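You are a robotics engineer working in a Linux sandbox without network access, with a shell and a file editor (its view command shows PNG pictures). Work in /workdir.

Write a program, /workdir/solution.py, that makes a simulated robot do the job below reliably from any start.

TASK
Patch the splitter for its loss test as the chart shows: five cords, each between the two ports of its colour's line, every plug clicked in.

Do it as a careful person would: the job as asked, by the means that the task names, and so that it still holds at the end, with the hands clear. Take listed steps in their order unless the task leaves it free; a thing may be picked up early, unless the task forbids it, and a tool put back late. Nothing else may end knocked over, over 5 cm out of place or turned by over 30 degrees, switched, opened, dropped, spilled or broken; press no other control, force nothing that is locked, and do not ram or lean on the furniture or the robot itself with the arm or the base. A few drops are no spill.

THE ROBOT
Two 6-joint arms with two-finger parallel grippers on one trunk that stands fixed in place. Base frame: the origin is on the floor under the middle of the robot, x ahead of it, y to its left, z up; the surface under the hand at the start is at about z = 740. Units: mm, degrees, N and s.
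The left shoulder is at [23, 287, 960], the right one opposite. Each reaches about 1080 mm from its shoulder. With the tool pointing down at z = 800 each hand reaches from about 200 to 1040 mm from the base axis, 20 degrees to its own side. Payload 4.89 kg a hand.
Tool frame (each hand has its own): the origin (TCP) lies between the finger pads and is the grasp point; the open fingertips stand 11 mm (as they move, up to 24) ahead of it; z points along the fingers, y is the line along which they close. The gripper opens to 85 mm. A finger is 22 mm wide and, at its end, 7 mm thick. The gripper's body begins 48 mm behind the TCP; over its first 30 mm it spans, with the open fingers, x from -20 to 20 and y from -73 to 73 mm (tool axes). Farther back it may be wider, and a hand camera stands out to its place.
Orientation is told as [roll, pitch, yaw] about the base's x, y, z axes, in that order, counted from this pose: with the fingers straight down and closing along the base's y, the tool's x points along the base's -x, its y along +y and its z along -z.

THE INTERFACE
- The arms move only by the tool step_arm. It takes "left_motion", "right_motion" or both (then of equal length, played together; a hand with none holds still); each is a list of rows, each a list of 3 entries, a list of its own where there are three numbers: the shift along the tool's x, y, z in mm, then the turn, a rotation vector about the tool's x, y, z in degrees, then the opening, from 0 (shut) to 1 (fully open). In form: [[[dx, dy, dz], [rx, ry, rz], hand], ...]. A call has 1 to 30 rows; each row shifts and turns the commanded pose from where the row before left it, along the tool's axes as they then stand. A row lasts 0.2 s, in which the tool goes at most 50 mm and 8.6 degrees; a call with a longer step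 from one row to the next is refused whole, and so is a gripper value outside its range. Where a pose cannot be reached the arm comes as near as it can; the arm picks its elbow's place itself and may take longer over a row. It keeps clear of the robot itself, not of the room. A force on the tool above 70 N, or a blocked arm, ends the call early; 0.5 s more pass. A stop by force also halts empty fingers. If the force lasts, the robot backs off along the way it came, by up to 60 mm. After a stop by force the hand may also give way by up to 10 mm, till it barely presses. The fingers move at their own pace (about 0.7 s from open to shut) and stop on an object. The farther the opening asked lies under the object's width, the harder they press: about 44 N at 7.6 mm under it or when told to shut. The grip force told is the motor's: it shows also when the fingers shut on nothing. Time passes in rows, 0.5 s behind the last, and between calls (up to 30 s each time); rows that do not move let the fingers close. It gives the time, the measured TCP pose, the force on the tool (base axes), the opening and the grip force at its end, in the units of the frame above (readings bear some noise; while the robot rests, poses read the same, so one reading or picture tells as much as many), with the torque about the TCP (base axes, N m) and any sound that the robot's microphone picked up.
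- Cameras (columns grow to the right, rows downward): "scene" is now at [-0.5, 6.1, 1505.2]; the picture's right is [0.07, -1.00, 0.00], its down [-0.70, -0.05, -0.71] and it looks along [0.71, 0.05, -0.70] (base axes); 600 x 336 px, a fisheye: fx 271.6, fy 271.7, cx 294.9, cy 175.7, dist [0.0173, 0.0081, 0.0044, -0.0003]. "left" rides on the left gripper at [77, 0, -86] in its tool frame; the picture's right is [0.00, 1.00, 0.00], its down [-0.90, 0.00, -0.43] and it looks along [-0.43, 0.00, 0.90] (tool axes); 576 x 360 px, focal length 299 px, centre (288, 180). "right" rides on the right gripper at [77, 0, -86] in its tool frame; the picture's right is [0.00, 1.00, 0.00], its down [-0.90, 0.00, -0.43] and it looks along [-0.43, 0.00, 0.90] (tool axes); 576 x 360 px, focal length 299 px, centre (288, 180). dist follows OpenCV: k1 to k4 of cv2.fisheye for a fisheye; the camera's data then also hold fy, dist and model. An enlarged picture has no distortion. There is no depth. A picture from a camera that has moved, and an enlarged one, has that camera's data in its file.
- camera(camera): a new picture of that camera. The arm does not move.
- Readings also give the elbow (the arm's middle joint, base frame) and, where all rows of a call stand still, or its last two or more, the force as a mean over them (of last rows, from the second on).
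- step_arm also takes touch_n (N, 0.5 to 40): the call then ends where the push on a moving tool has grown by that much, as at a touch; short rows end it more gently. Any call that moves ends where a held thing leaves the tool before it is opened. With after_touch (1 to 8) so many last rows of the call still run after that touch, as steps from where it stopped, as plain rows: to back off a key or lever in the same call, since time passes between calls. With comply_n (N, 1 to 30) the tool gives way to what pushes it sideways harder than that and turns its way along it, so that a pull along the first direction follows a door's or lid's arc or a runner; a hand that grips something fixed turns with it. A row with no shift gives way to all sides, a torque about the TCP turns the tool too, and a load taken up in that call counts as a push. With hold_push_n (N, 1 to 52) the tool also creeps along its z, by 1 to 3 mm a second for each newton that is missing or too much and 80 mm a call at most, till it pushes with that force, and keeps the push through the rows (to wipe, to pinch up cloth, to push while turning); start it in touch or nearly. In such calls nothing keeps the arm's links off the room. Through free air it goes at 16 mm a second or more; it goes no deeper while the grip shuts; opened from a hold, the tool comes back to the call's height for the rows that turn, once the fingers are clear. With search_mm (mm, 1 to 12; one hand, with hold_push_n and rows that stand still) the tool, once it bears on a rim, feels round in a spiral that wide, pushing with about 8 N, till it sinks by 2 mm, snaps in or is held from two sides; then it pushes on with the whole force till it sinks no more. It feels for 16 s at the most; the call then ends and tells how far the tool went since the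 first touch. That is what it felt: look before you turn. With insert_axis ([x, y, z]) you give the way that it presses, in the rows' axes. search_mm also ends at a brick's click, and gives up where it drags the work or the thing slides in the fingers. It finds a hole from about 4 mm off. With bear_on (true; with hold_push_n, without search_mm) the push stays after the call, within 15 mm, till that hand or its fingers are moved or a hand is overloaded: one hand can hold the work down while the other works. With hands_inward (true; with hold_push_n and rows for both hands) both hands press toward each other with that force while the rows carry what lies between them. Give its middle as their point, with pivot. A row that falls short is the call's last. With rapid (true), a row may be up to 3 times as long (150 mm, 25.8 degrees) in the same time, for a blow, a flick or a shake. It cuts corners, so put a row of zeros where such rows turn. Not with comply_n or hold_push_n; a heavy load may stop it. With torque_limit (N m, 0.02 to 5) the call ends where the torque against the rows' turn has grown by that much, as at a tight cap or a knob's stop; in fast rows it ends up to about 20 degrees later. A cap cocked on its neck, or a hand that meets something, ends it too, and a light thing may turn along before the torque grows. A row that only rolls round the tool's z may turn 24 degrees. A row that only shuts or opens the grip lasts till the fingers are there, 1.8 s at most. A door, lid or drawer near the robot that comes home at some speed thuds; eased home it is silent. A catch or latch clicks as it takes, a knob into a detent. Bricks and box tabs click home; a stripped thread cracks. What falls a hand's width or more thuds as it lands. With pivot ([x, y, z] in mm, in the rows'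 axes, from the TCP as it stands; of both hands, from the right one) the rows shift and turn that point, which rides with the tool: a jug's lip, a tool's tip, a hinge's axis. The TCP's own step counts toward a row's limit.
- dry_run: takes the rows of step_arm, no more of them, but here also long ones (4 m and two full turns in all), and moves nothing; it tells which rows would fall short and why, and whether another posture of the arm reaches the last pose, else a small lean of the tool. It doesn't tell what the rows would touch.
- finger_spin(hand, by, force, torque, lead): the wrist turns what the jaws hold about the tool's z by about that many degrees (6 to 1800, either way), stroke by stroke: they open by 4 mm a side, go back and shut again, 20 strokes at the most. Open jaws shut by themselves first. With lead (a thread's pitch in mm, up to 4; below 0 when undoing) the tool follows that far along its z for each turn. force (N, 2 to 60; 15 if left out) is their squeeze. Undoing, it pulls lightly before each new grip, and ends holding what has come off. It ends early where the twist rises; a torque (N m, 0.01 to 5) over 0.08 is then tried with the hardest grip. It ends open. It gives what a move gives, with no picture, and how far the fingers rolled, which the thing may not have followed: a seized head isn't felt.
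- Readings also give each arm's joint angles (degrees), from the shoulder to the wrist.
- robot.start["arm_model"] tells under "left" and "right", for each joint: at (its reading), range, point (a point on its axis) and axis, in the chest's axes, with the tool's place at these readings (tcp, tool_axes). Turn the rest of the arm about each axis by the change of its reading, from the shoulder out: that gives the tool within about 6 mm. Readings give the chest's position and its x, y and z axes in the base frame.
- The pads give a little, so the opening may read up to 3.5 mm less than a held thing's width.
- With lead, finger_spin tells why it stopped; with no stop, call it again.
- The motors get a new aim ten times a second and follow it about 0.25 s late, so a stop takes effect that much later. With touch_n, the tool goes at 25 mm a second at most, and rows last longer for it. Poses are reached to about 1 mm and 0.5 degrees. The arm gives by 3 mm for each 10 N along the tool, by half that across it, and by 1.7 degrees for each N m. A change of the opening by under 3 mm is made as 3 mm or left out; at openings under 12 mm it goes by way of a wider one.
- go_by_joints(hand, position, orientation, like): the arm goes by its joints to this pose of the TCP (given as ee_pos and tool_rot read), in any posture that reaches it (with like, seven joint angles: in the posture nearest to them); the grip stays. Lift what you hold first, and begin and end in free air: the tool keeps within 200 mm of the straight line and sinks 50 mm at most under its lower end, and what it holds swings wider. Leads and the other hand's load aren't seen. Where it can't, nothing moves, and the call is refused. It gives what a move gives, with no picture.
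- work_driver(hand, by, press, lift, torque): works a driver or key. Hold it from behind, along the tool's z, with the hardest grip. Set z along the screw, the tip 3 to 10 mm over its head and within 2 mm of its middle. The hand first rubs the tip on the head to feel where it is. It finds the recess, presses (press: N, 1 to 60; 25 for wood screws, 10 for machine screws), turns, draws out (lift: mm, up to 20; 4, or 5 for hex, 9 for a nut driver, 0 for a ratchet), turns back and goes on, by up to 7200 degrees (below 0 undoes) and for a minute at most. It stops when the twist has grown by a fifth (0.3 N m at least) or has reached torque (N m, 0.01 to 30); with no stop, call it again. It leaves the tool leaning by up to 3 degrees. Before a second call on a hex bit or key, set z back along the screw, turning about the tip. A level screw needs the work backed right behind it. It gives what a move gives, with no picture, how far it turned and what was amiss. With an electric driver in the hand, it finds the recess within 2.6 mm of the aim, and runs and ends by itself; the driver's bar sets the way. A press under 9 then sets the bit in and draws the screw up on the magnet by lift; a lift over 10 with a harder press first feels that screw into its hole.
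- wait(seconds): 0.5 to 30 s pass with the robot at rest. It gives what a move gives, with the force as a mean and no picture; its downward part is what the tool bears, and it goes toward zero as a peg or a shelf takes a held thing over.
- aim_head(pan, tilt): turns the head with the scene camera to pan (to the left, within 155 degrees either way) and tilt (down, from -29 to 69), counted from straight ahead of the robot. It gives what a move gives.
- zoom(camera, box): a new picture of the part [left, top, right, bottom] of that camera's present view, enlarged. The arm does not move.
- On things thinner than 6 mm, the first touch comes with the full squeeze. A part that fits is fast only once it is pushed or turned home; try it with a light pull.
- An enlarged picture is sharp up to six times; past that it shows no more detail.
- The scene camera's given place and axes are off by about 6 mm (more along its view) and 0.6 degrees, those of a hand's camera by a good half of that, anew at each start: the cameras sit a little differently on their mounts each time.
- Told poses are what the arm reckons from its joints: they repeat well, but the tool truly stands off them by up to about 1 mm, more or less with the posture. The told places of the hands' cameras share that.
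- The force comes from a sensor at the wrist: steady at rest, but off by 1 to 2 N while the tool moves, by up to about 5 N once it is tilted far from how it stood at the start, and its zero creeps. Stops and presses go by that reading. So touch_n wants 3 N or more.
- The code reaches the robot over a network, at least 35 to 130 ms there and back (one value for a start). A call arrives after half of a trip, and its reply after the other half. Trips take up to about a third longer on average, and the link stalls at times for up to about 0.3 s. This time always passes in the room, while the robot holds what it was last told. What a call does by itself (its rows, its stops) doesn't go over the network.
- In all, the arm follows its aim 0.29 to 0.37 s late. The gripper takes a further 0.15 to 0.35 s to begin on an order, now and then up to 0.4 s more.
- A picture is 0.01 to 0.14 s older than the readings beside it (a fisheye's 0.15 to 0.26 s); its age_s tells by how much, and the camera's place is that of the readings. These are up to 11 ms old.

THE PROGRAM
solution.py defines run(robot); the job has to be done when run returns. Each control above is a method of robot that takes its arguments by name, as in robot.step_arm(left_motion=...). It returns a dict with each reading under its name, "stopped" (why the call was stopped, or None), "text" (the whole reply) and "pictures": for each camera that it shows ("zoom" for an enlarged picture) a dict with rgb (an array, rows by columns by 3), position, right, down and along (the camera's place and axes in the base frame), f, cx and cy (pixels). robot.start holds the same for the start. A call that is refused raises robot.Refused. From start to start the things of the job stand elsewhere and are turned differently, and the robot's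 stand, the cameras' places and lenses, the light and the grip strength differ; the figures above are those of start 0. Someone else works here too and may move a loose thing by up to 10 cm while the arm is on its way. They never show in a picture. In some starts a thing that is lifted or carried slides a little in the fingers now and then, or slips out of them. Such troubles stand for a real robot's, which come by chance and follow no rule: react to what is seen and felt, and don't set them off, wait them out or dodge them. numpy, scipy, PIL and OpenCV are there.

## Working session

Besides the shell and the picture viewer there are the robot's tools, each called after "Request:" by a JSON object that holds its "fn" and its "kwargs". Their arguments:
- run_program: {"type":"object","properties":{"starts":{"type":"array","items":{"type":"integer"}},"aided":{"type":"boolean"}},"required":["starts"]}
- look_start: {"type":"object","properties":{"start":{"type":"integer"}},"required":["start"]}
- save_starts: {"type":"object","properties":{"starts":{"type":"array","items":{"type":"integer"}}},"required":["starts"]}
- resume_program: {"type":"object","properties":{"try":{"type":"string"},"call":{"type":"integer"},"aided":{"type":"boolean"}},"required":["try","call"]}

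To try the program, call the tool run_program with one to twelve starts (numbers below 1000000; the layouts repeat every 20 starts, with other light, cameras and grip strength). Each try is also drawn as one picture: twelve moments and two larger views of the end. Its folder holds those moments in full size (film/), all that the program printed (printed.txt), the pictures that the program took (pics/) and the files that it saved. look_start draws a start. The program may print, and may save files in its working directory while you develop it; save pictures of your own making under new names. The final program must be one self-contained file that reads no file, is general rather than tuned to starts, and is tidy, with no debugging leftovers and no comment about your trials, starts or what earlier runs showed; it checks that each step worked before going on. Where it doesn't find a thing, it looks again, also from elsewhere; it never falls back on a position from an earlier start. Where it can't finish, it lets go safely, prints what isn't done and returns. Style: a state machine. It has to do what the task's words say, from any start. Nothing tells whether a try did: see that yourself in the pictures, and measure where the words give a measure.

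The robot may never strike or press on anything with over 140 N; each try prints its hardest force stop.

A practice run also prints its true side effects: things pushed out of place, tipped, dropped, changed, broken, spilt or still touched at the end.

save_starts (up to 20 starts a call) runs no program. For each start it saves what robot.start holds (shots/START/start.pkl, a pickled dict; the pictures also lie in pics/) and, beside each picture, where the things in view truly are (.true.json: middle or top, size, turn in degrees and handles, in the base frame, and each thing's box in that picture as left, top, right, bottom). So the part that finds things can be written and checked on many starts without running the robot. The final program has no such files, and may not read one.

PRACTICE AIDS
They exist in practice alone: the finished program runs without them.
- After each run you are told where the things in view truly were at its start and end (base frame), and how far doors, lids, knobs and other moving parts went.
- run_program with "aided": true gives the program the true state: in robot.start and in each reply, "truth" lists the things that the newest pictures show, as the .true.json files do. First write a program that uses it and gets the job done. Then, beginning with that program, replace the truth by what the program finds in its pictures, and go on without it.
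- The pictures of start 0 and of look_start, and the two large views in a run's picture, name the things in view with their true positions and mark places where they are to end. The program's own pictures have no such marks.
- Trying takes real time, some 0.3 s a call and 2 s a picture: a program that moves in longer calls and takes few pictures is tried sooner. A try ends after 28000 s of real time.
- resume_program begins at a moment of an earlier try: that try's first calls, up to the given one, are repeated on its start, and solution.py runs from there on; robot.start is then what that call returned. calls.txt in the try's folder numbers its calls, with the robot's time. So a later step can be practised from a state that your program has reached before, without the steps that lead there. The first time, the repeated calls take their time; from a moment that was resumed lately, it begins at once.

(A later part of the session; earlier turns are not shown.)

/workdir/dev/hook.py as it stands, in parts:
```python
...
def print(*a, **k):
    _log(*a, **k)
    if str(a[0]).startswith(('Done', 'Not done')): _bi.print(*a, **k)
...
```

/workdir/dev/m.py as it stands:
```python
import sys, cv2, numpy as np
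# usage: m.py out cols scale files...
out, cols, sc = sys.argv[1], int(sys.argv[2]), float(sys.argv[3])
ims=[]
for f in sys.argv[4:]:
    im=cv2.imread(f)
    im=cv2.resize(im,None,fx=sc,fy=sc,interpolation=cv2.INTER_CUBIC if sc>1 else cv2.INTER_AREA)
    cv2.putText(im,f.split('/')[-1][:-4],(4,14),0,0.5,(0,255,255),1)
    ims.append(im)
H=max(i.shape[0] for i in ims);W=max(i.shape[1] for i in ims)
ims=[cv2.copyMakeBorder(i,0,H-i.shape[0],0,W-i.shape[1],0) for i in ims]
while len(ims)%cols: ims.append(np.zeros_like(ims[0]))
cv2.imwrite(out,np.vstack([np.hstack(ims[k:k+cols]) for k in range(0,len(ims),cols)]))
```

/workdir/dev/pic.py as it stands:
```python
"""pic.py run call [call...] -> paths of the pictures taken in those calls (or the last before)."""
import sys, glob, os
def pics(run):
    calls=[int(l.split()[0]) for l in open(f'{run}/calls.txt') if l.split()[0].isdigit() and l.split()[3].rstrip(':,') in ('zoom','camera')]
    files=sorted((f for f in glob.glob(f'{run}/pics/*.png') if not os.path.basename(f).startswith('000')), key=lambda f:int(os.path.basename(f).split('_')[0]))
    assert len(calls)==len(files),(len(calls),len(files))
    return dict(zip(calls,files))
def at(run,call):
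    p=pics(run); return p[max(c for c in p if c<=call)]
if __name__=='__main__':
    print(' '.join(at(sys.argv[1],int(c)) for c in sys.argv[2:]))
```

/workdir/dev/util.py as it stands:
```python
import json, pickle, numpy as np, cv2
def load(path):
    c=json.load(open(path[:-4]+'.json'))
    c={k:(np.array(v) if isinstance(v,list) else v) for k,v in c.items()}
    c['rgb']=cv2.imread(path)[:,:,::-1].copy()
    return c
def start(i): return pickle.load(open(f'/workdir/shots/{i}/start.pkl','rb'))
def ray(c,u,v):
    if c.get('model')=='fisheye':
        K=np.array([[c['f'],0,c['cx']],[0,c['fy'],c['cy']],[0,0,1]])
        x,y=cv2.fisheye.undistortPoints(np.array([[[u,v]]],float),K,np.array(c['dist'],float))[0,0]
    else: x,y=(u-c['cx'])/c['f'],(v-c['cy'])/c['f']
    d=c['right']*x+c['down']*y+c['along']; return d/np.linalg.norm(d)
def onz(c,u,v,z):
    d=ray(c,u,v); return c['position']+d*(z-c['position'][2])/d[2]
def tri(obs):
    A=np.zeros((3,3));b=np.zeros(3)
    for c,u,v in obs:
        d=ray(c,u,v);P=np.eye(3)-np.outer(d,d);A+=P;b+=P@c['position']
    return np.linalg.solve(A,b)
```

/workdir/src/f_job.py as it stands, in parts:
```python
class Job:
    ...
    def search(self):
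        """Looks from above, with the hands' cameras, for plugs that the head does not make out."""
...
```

Request:
{"fn": "run_program", "kwargs": {"starts": [52,53,54,55,56,57,58,59], "aided": true}}

```text
start 52: the program ran to its end; ended at 1243 s after 540 calls; force stops 0; side effects: none; picture: runs/022_start52/film.png
truly, at the start (base frame, mm): yellow test cord middle [614.0, 175.0, 742.0]; yellow cord plug middle [732.0, 191.0, 744.0], turned -95.0 degrees; yellow cord plug middle [726.0, 139.0, 744.0], turned -95.0 degrees; blue test cord middle [531.0, 42.0, 742.0]; blue cord plug middle [650.0, 43.0, 744.0], turned -102.0 degrees; blue cord plug middle [639.0, -8.0, 744.0], turned -102.0 degrees; orange test cord middle [620.0, 252.0, 742.0]; orange cord plug middle [714.0, 319.0, 744.0], turned -67.0 degrees; orange cord plug middle [735.0, 271.0, 744.0], turned -67.0 degrees; green test cord middle [627.0, -98.0, 742.0]; green cord plug middle [742.0, -80.0, 744.0], turned -94.0 degrees; green cord plug middle [738.0, -132.0, 744.0], turned -94.0 degrees; brown test cord middle [645.0, 99.0, 742.0]; brown cord plug middle [762.0, 86.0, 744.0], turned -111.0 degrees; brown cord plug middle [742.0, 37.0, 744.0], turned -111.0 degrees
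truly, at the end (base frame, mm): yellow test cord middle [674.0, 182.0, 760.0]; yellow cord plug middle [782.0, 250.0, 787.0], turned -90.0 degrees; yellow cord plug middle [782.0, 122.0, 788.0], turned -90.0 degrees; blue test cord middle [682.0, -31.0, 760.0]; blue cord plug middle [782.0, 74.0, 787.0], turned -90.0 degrees; blue cord plug middle [782.0, -132.0, 788.0], turned -90.0 degrees; orange test cord middle [686.0, -64.0, 762.0]; orange cord plug middle [782.0, 42.0, 788.0], turned -90.0 degrees; orange cord plug middle [782.0, -164.0, 788.0], turned -90.0 degrees; green test cord middle [686.0, -91.0, 760.0]; green cord plug middle [782.0, 10.0, 788.0], turned -90.0 degrees; green cord plug middle [782.0, -196.0, 788.0], turned -90.0 degrees; brown test cord middle [686.0, -124.0, 759.0]; brown cord plug middle [782.0, -22.0, 788.0], turned -90.0 degrees; brown cord plug middle [782.0, -228.0, 788.0], turned -90.0 degrees; teal sample bobbin middle [630.0, -525.0, 758.0], turned 180.0 degrees
Done: all five cords are patched.

start 53: the program ran to its end; ended at 2151 s after 930 calls; force stops 0; side effects: none; picture: runs/022_start53/film.png
truly, at the start (base frame, mm): yellow test cord middle [509.0, 30.0, 743.0]; yellow cord plug middle [624.0, 51.0, 744.0], turned -92.0 degrees; yellow cord plug middle [623.0, -1.0, 744.0], turned -92.0 degrees; blue test cord middle [569.0, -152.0, 742.0]; blue cord plug middle [687.0, -146.0, 744.0], turned -100.0 degrees; blue cord plug middle [679.0, -197.0, 744.0], turned -100.0 degrees; orange test cord middle [443.0, 109.0, 740.0]; orange cord plug middle [559.0, 103.0, 744.0], turned -106.0 degrees; green test cord middle [489.0, -268.0, 742.0]; green cord plug middle [598.0, -226.0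, 744.0], turned -82.0 degrees; green cord plug middle [605.0, -277.0, 744.0], turned -82.0 degrees; brown test cord middle [589.0, 20.0, 742.0]; brown cord plug middle [701.0, -12.0, 744.0], turned -119.0 degrees; brown cord plug middle [676.0, -58.0, 744.0], turned -119.0 degrees; teal sample bobbin middle [580.0, -625.0, 758.0], turned 180.0 degrees; brown sample bobbin middle [665.0, -625.0, 758.0], turned 180.0 degrees
truly, at the end (base frame, mm): yellow test cord middle [592.0, -87.0, 764.0]; yellow cord plug middle [500.0, -229.0, 744.0], turned -16.0 degrees; yellow cord plug middle [732.0, 22.0, 788.0], turned -90.0 degrees; blue test cord middle [632.0, -129.0, 763.0]; blue cord plug middle [732.0, -232.0, 788.0], turned -90.0 degrees; orange test cord middle [636.0, -166.0, 761.0]; orange cord plug middle [732.0, -58.0, 788.0], turned -90.0 degrees; green test cord middle [637.0, -184.0, 761.0]; brown test cord middle [636.0, -225.0, 759.0]; brown cord plug middle [732.0, -122.0, 788.0], turned -90.0 degrees; brown cord plug middle [732.0, -328.0, 788.0], turned -90.0 degrees; folded blue t-shirt middle [506.0, 659.0, 788.0], turned -90.0 degrees; teal sample bobbin middle [580.0, -625.0, 758.0], turned 180.0 degrees; folded blue t-shirt middle [512.0, 660.0, 769.0], turned -89.0 degrees; folded blue t-shirt middle [496.0, 663.0, 750.0], turned -91.0 degrees; brown sample bobbin middle [665.0, -625.0, 758.0], turned 180.0 degrees
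Not done: yellow plug into LASER

start 54: the program ran to its end; ended at 1339 s after 555 calls; force stops 0; side effects: none; picture: runs/022_start54/film.png
truly, at the start (base frame, mm): yellow test cord middle [657.0, 78.0, 742.0]; yellow cord plug middle [730.0, 173.0, 744.0], turned -53.0 degrees; yellow cord plug middle [763.0, 131.0, 744.0], turned -52.0 degrees; blue test cord middle [614.0, -30.0, 742.0]; blue cord plug middle [733.0, -24.0, 744.0], turned -100.0 degrees; blue cord plug middle [724.0, -75.0, 744.0], turned -100.0 degrees; orange test cord middle [635.0, 266.0, 742.0]; orange cord plug middle [743.0, 307.0, 744.0], turned -82.0 degrees; orange cord plug middle [751.0, 256.0, 744.0], turned -82.0 degrees; green test cord middle [581.0, -143.0, 742.0]; green cord plug middle [692.0, -110.0, 744.0], turned -86.0 degrees; green cord plug middle [696.0, -161.0, 744.0], turned -86.0 degrees; brown test cord middle [652.0, 64.0, 744.0]; brown cord plug middle [767.0, 92.0, 744.0], turned -90.0 degrees; brown cord plug middle [764.0, 39.0, 744.0], turned -89.0 degrees; teal sample bobbin middle [680.0, -525.0, 758.0], turned 180.0 degrees
truly, at the end (base frame, mm): yellow test cord middle [724.0, 180.0, 761.0]; yellow cord plug middle [832.0, 122.0, 788.0], turned 90.0 degrees; yellow cord plug middle [831.0, 250.0, 788.0], turned 90.0 degrees; blue test cord middle [732.0, -33.0, 763.0]; blue cord plug middle [832.0, -132.0, 788.0], turned -90.0 degrees; orange test cord middle [736.0, -70.0, 762.0]; orange cord plug middle [832.0, 42.0, 787.0], turned -90.0 degrees; orange cord plug middle [832.0, -164.0, 788.0], turned -90.0 degrees; green test cord middle [738.0, -86.0, 761.0]; green cord plug middle [832.0, -196.0, 788.0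], turned -90.0 degrees; brown test cord middle [737.0, -124.0, 759.0]; brown cord plug middle [832.0, -22.0, 788.0], turned -90.0 degrees; brown cord plug middle [832.0, -228.0, 788.0], turned -90.0 degrees; teal sample bobbin middle [680.0, -525.0, 758.0], turned 180.0 degrees; white sample bobbin middle [680.0, -605.0, 758.0], turned 180.0 degrees; brown sample bobbin middle [765.0, -525.0, 758.0], turned 180.0 degrees
Done: all five cords are patched.

start 55: the program ran to its end; ended at 1344 s after 555 calls; force stops 0; side effects: none; picture: runs/022_start55/film.png
truly, at the start (base frame, mm): yellow test cord middle [640.0, 94.0, 742.0]; yellow cord plug middle [752.0, 137.0, 744.0], turned -82.0 degrees; yellow cord plug middle [759.0, 85.0, 744.0], turned -82.0 degrees; blue test cord middle [690.0, -105.0, 742.0]; blue cord plug middle [808.0, -94.0, 744.0], turned -97.0 degrees; blue cord plug middle [801.0, -146.0, 744.0], turned -97.0 degrees; orange test cord middle [673.0, 244.0, 742.0]; orange cord plug middle [786.0, 270.0, 744.0], turned -90.0 degrees; orange cord plug middle [786.0, 218.0, 744.0], turned -90.0 degrees; green test cord middle [590.0, -167.0, 742.0]; green cord plug middle [698.0, -124.0, 744.0], turned -81.0 degrees; green cord plug middle [706.0, -176.0, 744.0], turned -81.0 degrees; brown test cord middle [635.0, 2.0, 742.0]; brown cord plug middle [750.0, 19.0, 744.0], turned -94.0 degrees; brown cord plug middle [746.0, -33.0, 744.0], turned -94.0 degrees
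truly, at the end (base frame, mm): yellow test cord middle [725.0, 132.0, 760.0]; yellow cord plug middle [832.0, 200.0, 788.0], turned -90.0 degrees; yellow cord plug middle [832.0, 72.0, 788.0], turned -90.0 degrees; blue test cord middle [733.0, -82.0, 761.0]; blue cord plug middle [832.0, 24.0, 788.0], turned -90.0 degrees; blue cord plug middle [832.0, -182.0, 788.0], turned -90.0 degrees; orange test cord middle [737.0, -115.0, 762.0]; orange cord plug middle [832.0, -8.0, 788.0], turned -90.0 degrees; orange cord plug middle [832.0, -214.0, 788.0], turned -90.0 degrees; green test cord middle [736.0, -144.0, 761.0]; green cord plug middle [832.0, -40.0, 788.0], turned -90.0 degrees; green cord plug middle [832.0, -246.0, 788.0], turned -90.0 degrees; brown test cord middle [736.0, -175.0, 760.0]; brown cord plug middle [832.0, -72.0, 788.0], turned -90.0 degrees; brown cord plug middle [832.0, -278.0, 788.0], turned -90.0 degrees; teal sample bobbin middle [680.0, -575.0, 758.0], turned 180.0 degrees
Done: all five cords are patched.

start 56: the program ran to its end; ended at 1137 s after 497 calls; force stops 0; side effects: none; picture: runs/022_start56/film.png
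truly, at the start (base frame, mm): yellow test cord middle [668.0, 38.0, 742.0]; yellow cord plug middle [786.0, 47.0, 744.0], turned -98.0 degrees; yellow cord plug middle [779.0, -4.0, 744.0], turned -98.0 degrees; blue test cord middle [673.0, -135.0, 742.0]; blue cord plug middle [787.0, -129.0, 744.0], turned -103.0 degrees; blue cord plug middle [787.0, -183.0, 744.0], turned -102.0 degrees; orange test cord middle [605.0, 184.0, 742.0]; orange cord plug middle [721.0, 180.0, 744.0], turned -105.0 degrees; orange cord plug middle [707.0, 130.0, 744.0], turned -105.0 degrees; green test cord middle [551.0, -162.0, 741.0]; green cord plug middle [667.0, -170.0, 744.0], turned -103.0 degrees; green cord plug middle [654.0, -215.0, 744.0], turned -105.0 degrees; brown test cord middle [607.0, -78.0, 743.0]; brown cord plug middle [722.0, -52.0, 744.0], turned -90.0 degrees; brown cord plug middle [720.0, -103.0, 744.0], turned -90.0 degrees
truly, at the end (base frame, mm): yellow test cord middle [724.0, 83.0, 761.0]; yellow cord plug middle [832.0, 150.0, 788.0], turned -90.0 degrees; blue test cord middle [732.0, -133.0, 764.0]; blue cord plug middle [832.0, -26.0, 788.0], turned -90.0 degrees; blue cord plug middle [832.0, -232.0, 788.0], turned -90.0 degrees; orange test cord middle [736.0, -168.0, 763.0]; orange cord plug middle [832.0, -58.0, 788.0], turned -90.0 degrees; orange cord plug middle [832.0, -264.0, 788.0], turned -90.0 degrees; green test cord middle [737.0, -186.0, 762.0]; green cord plug middle [832.0, -90.0, 788.0], turned -90.0 degrees; green cord plug middle [832.0, -296.0, 788.0], turned -90.0 degrees; brown test cord middle [736.0, -224.0, 760.0]; brown cord plug middle [832.0, -122.0, 788.0], turned -90.0 degrees; brown cord plug middle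 [832.0, -328.0, 788.0], turned -90.0 degrees; folded blue t-shirt middle [606.0, 659.0, 788.0], turned -90.0 degrees; folded blue t-shirt middle [612.0, 660.0, 769.0], turned -89.0 degrees
Done: all five cords are patched.

start 57: the program ran to its end; ended at 1236 s after 568 calls; force stops 0; side effects: none; picture: runs/022_start57/film.png
truly, at the start (base frame, mm): yellow test cord middle [469.0, 84.0, 742.0]; yellow cord plug middle [575.0, 138.0, 744.0], turned -75.0 degrees; yellow cord plug middle [588.0, 88.0, 744.0], turned -75.0 degrees; blue test cord middle [497.0, -126.0, 742.0]; blue cord plug middle [612.0, -97.0, 744.0], turned -88.0 degrees; blue cord plug middle [613.0, -149.0, 744.0], turned -88.0 degrees; orange test cord middle [478.0, 207.0, 742.0]; orange cord plug middle [591.0, 235.0, 744.0], turned -89.0 degrees; orange cord plug middle [592.0, 183.0, 744.0], turned -89.0 degrees; green test cord middle [481.0, -305.0, 742.0]; green cord plug middle [561.0, -220.0, 744.0], turned -56.0 degrees; green cord plug middle [590.0, -264.0, 744.0], turned -56.0 degrees; brown test cord middle [500.0, -35.0, 742.0]; brown cord plug middle [607.0, 8.0, 744.0], turned -81.0 degrees; brown cord plug middle [616.0, -43.0, 744.0], turned -81.0 degrees
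truly, at the end (base frame, mm): yellow test cord middle [575.0, 132.0, 760.0]; yellow cord plug middle [682.0, 200.0, 788.0], turned -90.0 degrees; yellow cord plug middle [682.0, 72.0, 788.0], turned -90.0 degrees; blue test cord middle [582.0, -83.0, 762.0]; blue cord plug middle [682.0, -182.0, 787.0], turned -90.0 degrees; orange test cord middle [586.0, -112.0, 761.0]; orange cord plug middle [682.0, -8.0, 788.0], turned -90.0 degrees; orange cord plug middle [682.0, -214.0, 788.0], turned -90.0 degrees; green test cord middle [586.0, -143.0, 761.0]; green cord plug middle [682.0, -246.0, 788.0], turned -90.0 degrees; brown test cord middle [586.0, -174.0, 760.0]; brown cord plug middle [682.0, -72.0, 788.0], turned -90.0 degrees; brown cord plug middle [682.0, -278.0, 788.0], turned -90.0 degrees; teal sample bobbin middle [530.0, -575.0, 758.0], turned 180.0 degrees; brown sample bobbin middle [615.0, -575.0, 758.0], turned 180.0 degrees; white sample bobbin middle [530.0, -655.0, 758.0], turned 180.0 degrees
Done: all five cords are patched.

start 58: the program ran to its end; ended at 1203 s after 530 calls; force stops 0; side effects: none; picture: runs/022_start58/film.png
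truly, at the start (base frame, mm): yellow test cord middle [589.0, 78.0, 742.0]; yellow cord plug middle [708.0, 69.0, 744.0], turned -107.0 degrees; yellow cord plug middle [692.0, 19.0, 744.0], turned -107.0 degrees; blue test cord middle [535.0, -54.0, 742.0]; blue cord plug middle [654.0, -66.0, 744.0], turned -108.0 degrees; blue cord plug middle [637.0, -116.0, 744.0], turned -108.0 degrees; orange test cord middle [643.0, 189.0, 742.0]; orange cord plug middle [746.0, 243.0, 744.0], turned -75.0 degrees; orange cord plug middle [759.0, 193.0, 744.0], turned -75.0 degrees; green test cord middle [599.0, -318.0, 742.0]; green cord plug middle [682.0, -237.0, 744.0], turned -58.0 degrees; green cord plug middle [709.0, -281.0, 744.0], turned -58.0 degrees; brown test cord middle [627.0, -47.0, 742.0]; brown cord plug middle [740.0, -26.0, 744.0], turned -92.0 degrees; brown cord plug middle [738.0, -78.0, 744.0], turned -92.0 degrees; teal sample bobbin middle [630.0, -625.0, 758.0], turned 180.0 degrees
truly, at the end (base frame, mm): yellow test cord middle [674.0, 81.0, 759.0]; yellow cord plug middle [782.0, 150.0, 787.0], turned -90.0 degrees; yellow cord plug middle [782.0, 22.0, 788.0], turned -90.0 degrees; blue test cord middle [683.0, -126.0, 761.0]; blue cord plug middle [782.0, -26.0, 788.0], turned -90.0 degrees; blue cord plug middle [782.0, -232.0, 788.0], turned -90.0 degrees; orange test cord middle [699.0, -159.0, 773.0]; orange cord plug middle [782.0, -264.0, 788.0], turned -90.0 degrees; orange cord plug middle [782.0, -58.0, 788.0], turned 90.0 degrees; green test cord middle [686.0, -193.0, 760.0]; green cord plug middle [782.0, -90.0, 788.0], turned -90.0 degrees; green cord plug middle [782.0, -296.0, 788.0], turned -90.0 degrees; brown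 test cord middle [686.0, -225.0, 759.0]; brown cord plug middle [782.0, -122.0, 788.0], turned -90.0 degrees; brown cord plug middle [782.0, -328.0, 788.0], turned -90.0 degrees; folded blue t-shirt middle [556.0, 659.0, 788.0], turned -90.0 degrees
Done: all five cords are patched.

start 59: the program ran to its end; ended at 1225 s after 533 calls; force stops 0; side effects: none; picture: runs/022_start59/film.png
truly, at the start (base frame, mm): yellow test cord middle [486.0, 22.0, 743.0]; yellow cord plug middle [611.0, 45.0, 744.0], turned -88.0 degrees; yellow cord plug middle [591.0, -4.0, 744.0], turned -92.0 degrees; blue test cord middle [523.0, -139.0, 742.0]; blue cord plug middle [642.0, -135.0, 744.0], turned -101.0 degrees; blue cord plug middle [632.0, -186.0, 744.0], turned -101.0 degrees; orange test cord middle [470.0, 196.0, 742.0]; orange cord plug middle [586.0, 187.0, 744.0], turned -107.0 degrees; orange cord plug middle [570.0, 138.0, 744.0], turned -107.0 degrees; green test cord middle [541.0, -373.0, 742.0]; green cord plug middle [634.0, -303.0, 744.0], turned -66.0 degrees; green cord plug middle [655.0, -351.0, 744.0], turned -66.0 degrees; brown test cord middle [511.0, -45.0, 743.0]; brown cord plug middle [625.0, -42.0, 744.0], turned -99.0 degrees; brown cord plug middle [619.0, -93.0, 744.0], turned -99.0 degrees; brown sample bobbin middle [615.0, -625.0, 758.0], turned 180.0 degrees
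truly, at the end (base frame, mm): yellow test cord middle [575.0, 81.0, 760.0]; yellow cord plug middle [682.0, 150.0, 788.0], turned -90.0 degrees; yellow cord plug middle [682.0, 22.0, 788.0], turned -90.0 degrees; blue test cord middle [582.0, -133.0, 762.0]; blue cord plug middle [681.0, -26.0, 787.0], turned -90.0 degrees; blue cord plug middle [681.0, -232.0, 789.0], turned -90.0 degrees; orange test cord middle [586.0, -162.0, 762.0]; orange cord plug middle [682.0, -58.0, 788.0], turned -90.0 degrees; orange cord plug middle [682.0, -264.0, 788.0], turned -90.0 degrees; green test cord middle [586.0, -194.0, 761.0]; green cord plug middle [682.0, -296.0, 788.0], turned -90.0 degrees; brown test cord middle [586.0, -224.0, 760.0]; brown cord plug middle [682.0, -122.0, 788.0], turned -90.0 degrees; brown cord plug middle [682.0, -328.0, 788.0], turned -90.0 degrees; teal sample bobbin middle [530.0, -625.0, 758.0], turned 180.0 degrees; folded blue t-shirt middle [456.0, 659.0, 788.0], turned -90.0 degrees
Done: all five cords are patched.
```

```bash
cd /workdir; python3 dev/brief.py runs/022_start5* | cut -c1-160
```

```text
===== runs/022_start52
57 green C r lay_aside a54 r383 y-4   r500->700  
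78 blue A r lay_aside a156 r258 y-12   r380->610  
105 brown D r lay_out a49 r214 y-21   r239->479 pk11 
140 brown 4 r carry a236 r270 y93    pk9 
178 green C r lay_out a-34 r704 y-5 dip8  r207->447 pk10 
217
    >>> green 3 left carry a 234 r 248 min 0.93
    fit [563.3, 4.9, 743.7] y 108 dip 0 s 0.96 T [561.0, 3.0, 744.0] y108 t90 [740.0, 748.0] way 0.5 0.5
    held 236 True [0.2, -2.1, 21.6] p 0.3 T [2.4, 0.6, 21.5] t90
    grasp 236 tips 1.1 op 9.2 carry
    held 239 True [0.1, 0.3, 20.1] p 0.4 T [2.0, 0.2, 21.1] t90
    press 247 False -0.8/1 -0.9/7 -0.8/13 -0.8/18 -0.4/2 off [-0.1, 1.3] F [-2.0, -3.0, 1.0]
    press 259 True 0.7/0 0.7/6 1.6/9 2.8/13 3.4/18 3.9/20 7.6/16* 8.4/18 8.9/24 8.8/3 off [-0.5, 1.4] F [-2.0, -2.0, -2.0]
    The green plug is in 3.
261 blue A r lay_out a-34 r614 y-10 dip9  r143->383 pk12 
302 blue 1 l carry a233 r177 y95    pk21 
338 orange B l lay_out a55 r-25 y23   r-55->325  
364 orange B r lay_out a244 r325 y-88 dip7  r175->415 pk22 
402
    >>> orange 2 left carry a 235 r 209 min 0.9
    fit [562.9, 42.0, 743.7] y 97 dip 0 s 0.91 T [561.0, 40.0, 744.0] y97 t90 [740.0, 748.0] way 0.5 0.5
    held 418 True [-0.1, -1.8, 21.6] p 0.2 T [2.3, -0.1, 21.4] t90
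    grasp 418 tips 1.0 op 9.2 carry
    held 421 True [-0.2, 0.6, 20.1] p 0.3 T [2.2, 0.0, 21.6] t90
    press 431 False -0.9/1 -0.9/7 -0.9/13 -0.8/19 -0.8/4 off [0.5, -0.5] F [-3.0, -1.0, -0.0]
    press 443 True -1.0/-1 0.1/3 1.5/6 2.5/10 3.1/13 4.0/15 7.6/12* 8.5/17 8.6/23 8.5/4 off [-0.0, 1.2] F [-3.0, -3.0, -1.0]
    The orange plug is in 2.
445 yellow IN l lay_out a64 r111 y1   r-111->129 pk21 
488 yellow LASER l carry a233 r-82 y94    pk10 
523
    0.7; 0.2; 0.1; -0.3; -0.3; -0.1; -0.7; -0.1; -0.4; 0.2;Done: all five cords are patched.
===== runs/022_start53
57 green C r lay_aside a140 r429 y8   r500->700  
78 blue A r lay_aside a62 r349 y-10   r380->610  
102 brown D r lay_out a69 r210 y-29 dip-3  r-55->325  
131
    >>> brown D right lay_out a 243 r 331 min 0.85
    fit [499.9, -179.6, 746.8] y -89 dip 6 s 0.93 T [501.0, -178.0, 747.0] y-89 t81 [739.0, 755.0] way 0.5 0.5
    held 148 True [1.1, -0.8, 17.9] p -7.1 T [2.4, 0.1, 18.2] t81
    grasp 148 tips 1.1 op 9.2 lay_out
    lane 148 r 239 -> 479
    held 155 True [2.1, -0.2, 18.6] p -6.5 T [1.5, -0.3, 19.9] t84
    press 165 False -1.1/0 -1.1/6 -1.1/12 -1.0/19 -1.0/3 off [-0.1, -0.9] F [-3.0, -0.0, 0.0]
    press 173 False -0.9/-0 -0.8/6 -0.9/12 -0.5/18 -0.4/2 off [0.7, 1.6] F [-3.0, -0.0, -1.0]
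    press 193 False -0.6/-0 0.3/4 0.9/6 1.4/13 2.1/19 2.5/22 3.6/26 4.4/29 5.3/32 6.9/33 7.8/36 8.8/40 10.8/41 12.2/42 12.1/4 off [0.0, -6.5] F [-4.0, 0.0, -7.0
    13.6;Setback: the brown plug does not go into port D
    laid 201 [672.0, -328.0, 766.0]
201 brown D r lay_out a80 r481 y0   r239->479 pk24 
239 brown 4 r carry a237 r277 y92    pk20 
276 green C r lay_out a-36 r704 y-5 dip6  r207->447 pk17 
316 green 3 r carry a236 r248 y109    pk10 
349 orange B r lay_out a178 r144 y-24  way 30.5 0.5 r500->700  
376 orange B r lay_out a-5 r700 y-5 dip8  r175->415 pk13 
419 orange 2 r carry a236 r215 y106    pk21 
455 blue A r lay_out a-32 r610 y-9 dip8  r163->383 pk12 
495 blue 1 r carry a240 r195 y96    pk10 
532 yellow IN l lay_out a142 r130 y-13 dip-4  r-112->128 pk9 
569
    >>> yellow LASER left carry a 234 r -74 min 1.0
    fit [513.1, 225.5, 745.5] y 96 dip -1 s 0.96 T [512.0, 224.0, 744.0] y96 t91 [740.0, 749.0] way 0.5 0.5
    held 588 True [1.1, -0.8, 19.9] p 0.3 T [2.3, 0.3, 21.3] t91
    grasp 588 tips 1.2 op 9.2 carry
    held 591 True [1.6, 1.1, 19.9] p 0.7 T [2.2, -0.0, 21.6] t91
    press 607 False -1.0/-1 0.1/5 1.0/8 1.2/12 2.1/15 2.6/21 3.2/24 4.4/26 5.4/28 6.6/32 7.6/34 9.6/36 11.1/50 11.2/-6 off [0.5, -2.3] F [6.0, -5.0, -7.0]
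    8.3;Setback: the yellow plug does not go into port LASER
    laid 615 [550.0, 238.0, 767.0]
615
    >>> yellow LASER left carry a 191 r -83 min 1.0
    fit [555.2, 235.5, 743.4] y 106 dip 0 s 0.96 T [555.0, 233.0, 744.0] y106 t91 [740.0, 749.0] way 0.5 0.5
    held 634 True [0.1, -1.1, 21.7] p 0.7 T [2.5, 0.0, 21.4] t91
    grasp 634 tips 1.3 op 9.2 carry
    held 637 True [1.1, 1.1, 20.2] p 0.6 T [2.3, -0.2, 20.6] t90
    press 655 False 0.0/-2 0.4/5 1.0/7 2.1/12 2.7/15 3.0/19 4.1/23 4.8/26 6.7/28 7.5/30 8.9/32 11.0/33 11.8/38 11.8/3 off [0.4, -1.9] F [-4.0, -2.0, -3.0]
    6.5;Setback: the yellow plug does not go into port LASER
    laid 664 [502.0, -233.0, 766.0]
664
    >>> yellow LASER left carry a 200 r 320 min 0.99
    fit [547.5, -165.3, 743.4] y -115 dip 0 s 0.96 T [547.0, -166.0, 744.0] y-115 t90 [740.0, 748.0] way 0.5 0.5
    held 683 True [23.0, 2.3, 21.6] p 0.4 T [0.2, 0.2, 21.2] t90
    grasp 683 tips 1.1 op 9.2 move_aside
    laid 689 [488.0, -250.0, 766.0]
689
    >>> yellow LASER left carry a 208 r 343 min 0.99
    fit [538.5, -188.9, 743.4] y -119 dip 0 s 0.96 T [538.0, -190.0, 744.0] y-119 t89 [740.0, 749.0] way 0.5 0.5
    held 708 True [21.9, 2.2, 22.2] p 0.7 T [-0.1, -0.4, 21.6] t89
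    grasp 708 tips 1.5 op 9.6 move_aside
    laid 714 [502.0, -262.0, 766.0]
714
    >>> yellow LASER left carry a 172 r 335 min 0.91
    fit [572.9, -178.6, 747.8] y -107 dip 8 s 0.89 T [573.0, -180.0, 747.0] y-107 t81 [739.0, 755.0] way 18.5 0.5
    held 734 True [27.5, 0.5, 17.9] p -8.2 T [3.6, -0.3, 21.5] t80
    grasp 734 tips 5.4 op 9.6 move_aside
    laid 740 [485.0, -254.0, 770.0]
740
    >>> yellow LASER left carry a 176 r 323 min 0.93
    fit [567.7, -169.1, 746.0] y -109 dip 5 s 0.93 T [567.0, -170.0, 747.0] y-109 t83 [739.0, 754.0] way 0.5 0.5
    held 758 True [21.6, 1.0, 22.9] p -5.2 T [-1.6, -0.1, 24.7] t83
    grasp 758 tips 6.6 op 9.2 move_aside
    laid 764 [490.0, -249.0, 771.0]
764
    >>> yellow LASER left carry a 177 r 321 min 0.95
    fit [567.7, -167.5, 747.3] y -110 dip 6 s 0.91 T [567.0, -169.0, 747.0] y-111 t83 [739.0, 755.0] way -15.0 -15.0
    grasp 782 tips 8.0 op 0.0 None
    Setback: the fingers shut on nothing at the yellow plug
783
    >>> yellow LASER left carry a 180 r 325 min 0.98
    fit [566.1, -170.0, 743.4] y -105 dip 0 s 0.94 T [566.0, -170.0, 745.0] y-105 t87 [739.0, 751.0] way -15.0 -15.0
    cord 797 -54.0 [583.8, -117.0, 743.4] -116
    grasp 805 tips 3.9 op 1.2 move_aside
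    laid 811 [533.0, -188.0, 770.0]
811
    >>> yellow LASER left carry a 221 r 393 min 1.0
    fit [525.7, -239.9, 746.3] y -90 dip 0 s 0.9 T [525.0, -241.0, 746.0] y91 t90 [740.0, 751.0] way 0.5 0.5
    grasp 828 tips 1.2 op 8.0 move_aside
    laid 834 [489.0, -136.0, 770.0]
834
    >>> yellow LASER left carry a 256 r 292 min 1.0
    fit [487.5, -138.6, 748.1] y -122 dip 9 s 0.86 T [487.0, -139.0, 749.0] y152 t79 [739.0, 758.0] way 0.5 0.5
    grasp 850 tips 1.0 op 8.0 move_aside
    laid 856 [502.0, -232.0, 771.0]
856
    >>> yellow LASER left carry a 247 r 378 min 1.0
    fit [498.5, -223.9, 746.3] y -103 dip 0 s 0.93 T [498.0, -225.0, 746.0] y77 t90 [740.0, 752.0] way 0.5 0.5
    grasp 874 tips 5.6 op 8.0 move_aside
    laid 880 [525.0, -256.0, 776.0]
880
    >>> yellow LASER left carry a 228 r 402 min 0.99
    fit [518.5, -247.0, 743.4] y -95 dip 0 s 0.92 T [518.0, -247.0, 746.0] y84 t90 [740.0, 752.0] way -15.0 -15.0
    grasp 898 tips 1.2 op 7.2 move_aside
    laid 904 [499.0, -111.0, 771.0]
904
    >>> yellow LASER left carry a 264 r 278 min 0.98
    fit [482.9, -124.4, 743.4] y -118 dip 0 s 0.96 T [483.0, -125.0, 745.0] y62 t88 [740.0, 749.0] way -15.0 -15.0
    grasp 919 tips 1.2 op 7.2 move_aside
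    laid 925 [510.0, -219.0, 770.0]
925
    Not done: yellow plug into LASER
===== runs/022_start54
57 green C r lay_aside a148 r414 y4   r500->700  
81 blue A r lay_aside a121 r326 y-10   r380->610  
105 brown D r lay_out a78 r211 y1   r260->480 pk8 
146 brown 4 r carry a235 r292 y106 dip-5   pk14 
182 green C r lay_out a-37 r708 y-5 dip8  r268->448 pk18 
219 green 3 r carry a240 r295 y119    pk14 
255 orange B l lay_out a93 r-9 y8   r-55->325  
281 orange B r lay_out a244 r328 y-89 dip7  r500->700  
309 orange B r lay_out a-39 r711 y-5 dip12  r176->416 pk10 
349 orange 2 l carry a241 r216 y102 dip4 way 9.5 0.5  pk18 
384 yellow IN l lay_out a116 r158 y80 dip-7 way 27.5 0.5 r-112->128 pk10 
422 yellow LASER l carry a238 r-84 y96 dip-5   pk20 
459 blue A r lay_out a-38 r617 y-9 dip10  r144->384 pk15 
501 blue 1 l carry a236 r178 y96    pk12 
538
    1.5; -0.0; -0.6; -0.0; -0.6; -0.6; -0.1; 0.4; -0.5; -0.6;Done: all five cords are patched.
===== runs/022_start55
57 green C r lay_aside a138 r376 y9   r500->700  
81 blue A r lay_aside a44 r346 y-7   r380->610  
108 brown D r lay_out a97 r233 y-5   r238->478 pk16 
149 brown 4 r carry a233 r270 y95    pk13 
184 green C r lay_out a-31 r704 y-5 dip7  r206->446 pk21 
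225 green 3 r carry a232 r247 y108    pk20 
263 blue A r lay_out a-31 r611 y-9 dip11  r182->382 pk17 
301 blue 1 r carry a235 r211 y110    pk20 
336 orange B l lay_out a55 r-18 y0   r-55->325  
363 orange B r lay_out a240 r326 y-89 dip7  r500->700  
389 orange B r lay_out a-38 r703 y-5 dip11  r174->414 pk17 
428 orange 2 r carry a235 r213 y99    pk14 
463 yellow IN l lay_out a83 r115 y9   r-111->129 pk12 
504 yellow LASER l carry a230 r-78 y94    pk11 
538
    0.5; 0.0; -0.6; -0.3; -0.2; -0.3; -0.6; 0.0; -0.8; -0.8;Done: all five cords are patched.
===== runs/022_start56
57 green C r lay_aside a189 r368 y-15   r500->700  
78 blue A r lay_aside a59 r334 y-12   r380->610  
103 brown D r lay_out a122 r256 y4   r238->478 pk13 
141 brown 4 r carry a233 r271 y93    pk21 
177 green C r lay_out a-35 r705 y-5 dip4  r206->446 pk12 
217 green 3 r carry a231 r246 y106    pk12 
251 orange B r lay_out a135 r23 y-14   r174->414 pk12 
289 orange 2 r carry a232 r208 y104    pk22 
327 yellow IN r lay_out a64 r157 y-8   r-111->129 pk16 
367 yellow LASER l carry a282 r-37 y107 dip-4   pk20 
403 blue A r lay_out a-32 r614 y-9 dip10  r142->382 pk18 
443 blue 1 r carry a230 r178 y94    pk8 
480
    0.6; 0.1; -0.5; -0.3; -0.2; -0.2; -0.8; -0.2; -0.7; -0.8;Done: all five cords are patched.
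===== runs/022_start57
57 green C r lay_aside a106 r467 y34   r500->700  
78 blue A r lay_aside a79 r351 y2   r380->610  
105 brown D r lay_out a79 r243 y9   r240->480 pk11 
145
    >>> brown 4 right carry a 240 r 275 min 0.91
    fit [457.2, -73.4, 743.4] y 95 dip 0 s 0.95 T [458.0, -74.0, 744.0] y94 t90 [740.0, 748.0] way 0.5 0.5
    held 162 True [-0.8, -0.1, 21.6] p 0.7 T [0.4, -1.0, 21.3] t90
    grasp 162 tips 1.2 op 9.2 carry
    held 165 True [-0.7, -1.4, 21.1] p 0.9 T [0.1, 0.3, 21.1] t90
    press 184 False -0.4/0 0.8/3 2.2/6 2.8/9 3.1/12 4.1/17 4.7/21 5.4/25 6.9/26 8.0/28 9.6/29 10.5/34 11.7/36 11.9/8 off [-0.4, -2.6] F [-8.0, 4.0, -0.0]
    4.4;  PRESS AGAIN 185
    press 199 False 2.3/0 2.2/5 2.3/10 2.4/16 2.6/22 3.9/24 4.8/27 5.0/33 5.2/39 5.5/45 5.6/7 off [1.2, -0.4] F [-7.0, 8.0, 0.0]
    Setback: the brown plug does not click into port 4
    laid 206 [469.0, -22.0, 772.0]
206 brown 4 r carry a235 r212 y122    pk15 
242 green C r lay_out a-36 r709 y-4 dip7  r208->448 pk8 
281 green 3 r carry a241 r245 y108    pk13 
316 orange B r lay_out a101 r15 y1   r176->416 pk10 
359 orange 2 r carry a239 r208 y105    pk16 
398 blue A r lay_out a-34 r616 y-9 dip9  r184->384 pk17 
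441 blue 1 r carry a242 r211 y110    pk12 
476 yellow IN l lay_out a106 r110 y15   r-112->128 pk14 
516 yellow LASER l carry a240 r-80 y96    pk11 
551
    0.2; 0.1; -0.5; -0.3; -0.8; -0.8; 0.2; 0.3; -0.4; 0.1;Done: all five cords are patched.
===== runs/022_start58
57 green C r lay_aside a85 r430 y32   r500->700  
81 blue A r lay_aside a155 r266 y-18   r380->610  
105 brown D r lay_out a54 r229 y1 dip-3  r238->478 pk10 
147 brown 4 r carry a225 r273 y98    pk17 
180 green C r lay_out a-34 r699 y-5 dip7  r206->446 pk22 
224 green 3 r carry a225 r245 y106    pk16 
257 blue A r lay_out a-35 r613 y-10 dip9  r142->382 pk16 
296 blue 1 r carry a227 r183 y74    pk19 
332 orange B l lay_out a41 r-93 y15   r-55->325  
357
    >>> orange B right lay_out a 241 r 324 min 1.0
    fit [548.3, -171.9, 748.0] y -91 dip 9 s 0.96 T [549.0, -172.0, 748.0] y-91 t80 [739.0, 756.0] way 0.5 0.5
    held 373 True [1.0, -0.5, 16.7] p -9.7 T [0.2, -0.3, 17.4] t80
    grasp 373 tips 1.0 op 9.2 lay_out
    lane 373 r 174 -> 414
    held 380 True [1.2, 1.0, 15.6] p -11.3 T [0.2, -0.1, 18.5] t80
    press 387 False -2.5/0 -2.5/7 -2.4/13 -2.3/20 -2.4/4 off [-0.4, -0.3] F [-4.0, -0.0, 2.0]
    press 398 True -0.2/0 -0.2/6 1.2/10 1.5/13 4.2/14 5.7/13* 6.8/18 7.2/21 7.2/2 off [0.3, 1.9] F [-2.0, 2.0, -2.0]
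    The orange plug is in B.
400 orange 2 r carry a217 r205 y115    pk11 
437 yellow IN l lay_out a97 r133 y-13   r-111->129 pk8 
479 yellow LASER l carry a223 r-79 y93    pk10 
513
    1.3; 0.3; 0.1; -0.8; -0.7; -0.7; -0.6; -0.1; 0.0; -0.3;Done: all five cords are patched.
===== runs/022_start59
57 green C r lay_aside a41 r502 y24   r500->700  
80 blue A r lay_aside a64 r337 y-11   r380->610  
107 brown D r lay_out a77 r244 y-9   r239->479 pk10 
149 brown 4 r carry a239 r270 y93    pk16 
187 green C r lay_out a-34 r704 y-4 dip9  r247->447 pk15 
226 green 3 r carry a241 r278 y116    pk19 
262 yellow IN r lay_aside a83 r189 y6   r500->700  
289 orange B r lay_out a123 r12 y-17   r175->415 pk9 
327 orange 2 r carry a239 r210 y106    pk10 
360 blue A r lay_out a-31 r612 y-9 dip9  r143->383 pk21 
402 blue 1 r carry a239 r178 y95    pk24 
441 yellow IN r lay_out a-36 r701 y-4 dip7  r-112->128 pk23 
480 yellow LASER l carry a242 r-73 y97    pk12 
516
    0.2; 0.2; 0.7; -0.5; -0.5; -0.5; -0.2; 0.0; -0.5; 0.1;Done: all five cords are patched.
```

```bash
cd /workdir && grep -h "held" runs/022_start5*/log.txt | awk '{print}' | python3 -c "
import sys,re
L=[l.strip() for l in sys.stdin]
print(len(L))
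for l in L:
    m=re.search(r'held (\d+) (\w+) \[(.*?)\] p (\S+) T \[(.*?)\] t(\d+)',l)
    if not m: print(l); continue
    e=eval(m[3]);t=eval(m[5])
    if m[2]=='False' or abs(e[0]-t[0])>4: print(l)
"; cat dev/theld.py | head -40; python3 dev/m.py v/a.png 4 0.75 $(python3 dev/pic.py runs/022_start52 236 239) $(python3 dev/pic.py runs/022_start53 588 591 634 637 683 708) $(python3 dev/pic.py runs/022_start57 162 165) $(python3 dev/pic.py runs/022_start58 373 380)
```

```text
173
held 121 True [37.0, 1.3, 23.2] p 3.4 T [0.3, -0.3, 21.3] t90
held 683 True [23.0, 2.3, 21.6] p 0.4 T [0.2, 0.2, 21.2] t90
held 708 True [21.9, 2.2, 22.2] p 0.7 T [-0.1, -0.4, 21.6] t89
held 734 True [27.5, 0.5, 17.9] p -8.2 T [3.6, -0.3, 21.5] t80
held 758 True [21.6, 1.0, 22.9] p -5.2 T [-1.6, -0.1, 24.7] t83
held 300 True [33.5, -0.7, 14.3] p -6.9 T [0.9, -0.4, 18.7] t82
held 401 True [-1.1, 0.9, 22.3] p 7.9 T [3.6, 0.6, 20.6] t96
held 519 True [-0.2, 0.2, 21.6] p 1.1 T [3.9, -0.0, 21.1] t90
held 380 True [-8.4, 0.2, 19.6] p -23.3 T [1.5, 0.1, 18.3] t82
held 535 True [-0.0, -0.1, 21.6] p 0.3 T [4.5, -0.8, 20.7] t90
held 379 True [-2.0, -0.7, 22.4] p -11.1 T [2.6, -0.6, 18.8] t82
import sys,glob,re,pickle; sys.path.insert(0,'dev')
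from util import *
import pic
exec(''.join(open(f).read() for f in sorted(glob.glob('src/[a-e]_*.py'))))
def cases(run):
    class R: start=pickle.load(open(run+'/start.pkl','rb'))
    H={s:Hand(R,s) for s in ('left','right')}
    st=pickle.load(open(sorted(glob.glob(run+'/state_*.pkl'))[0],'rb'))
    for h,d in zip(H.values(),st['hands']): h.mount=d['mount']
    import os
    log=run+'/log.txt' if os.path.exists(run+'/log.txt') else run+'/printed.txt'
    first=True
    for l in open(log):
        if l.startswith('>>>'): colour,side=l.split()[1],l.split()[3]; first=True
        m=re.match(r'  held (\d+) \w+ \[(.*?)\] p (\S+)(.*)',l)
        if m:
            h=H[side]; f=pic.at(run,int(m[1])); v=View(load(f),h.mount)
            h.axes=v.told_axes@h.camera_axes.T; h.place=v.told_position-h.axes@h.camera_place
            if first:
                z=float(m[2].split(',')[2]); yaw=bearing(-h.axes[:,0])
                g=Plug(colour,h.place+h.axes@[0.5,0,z],euler(0,0,yaw)); held=h.in_tool(g)
            yield int(m[1]),colour,side,first,v,h.in_room(held),m[2],m[3],m[4],f
            first=False
if __name__=='__main__':
    import matplotlib; matplotlib.use('Agg')
```

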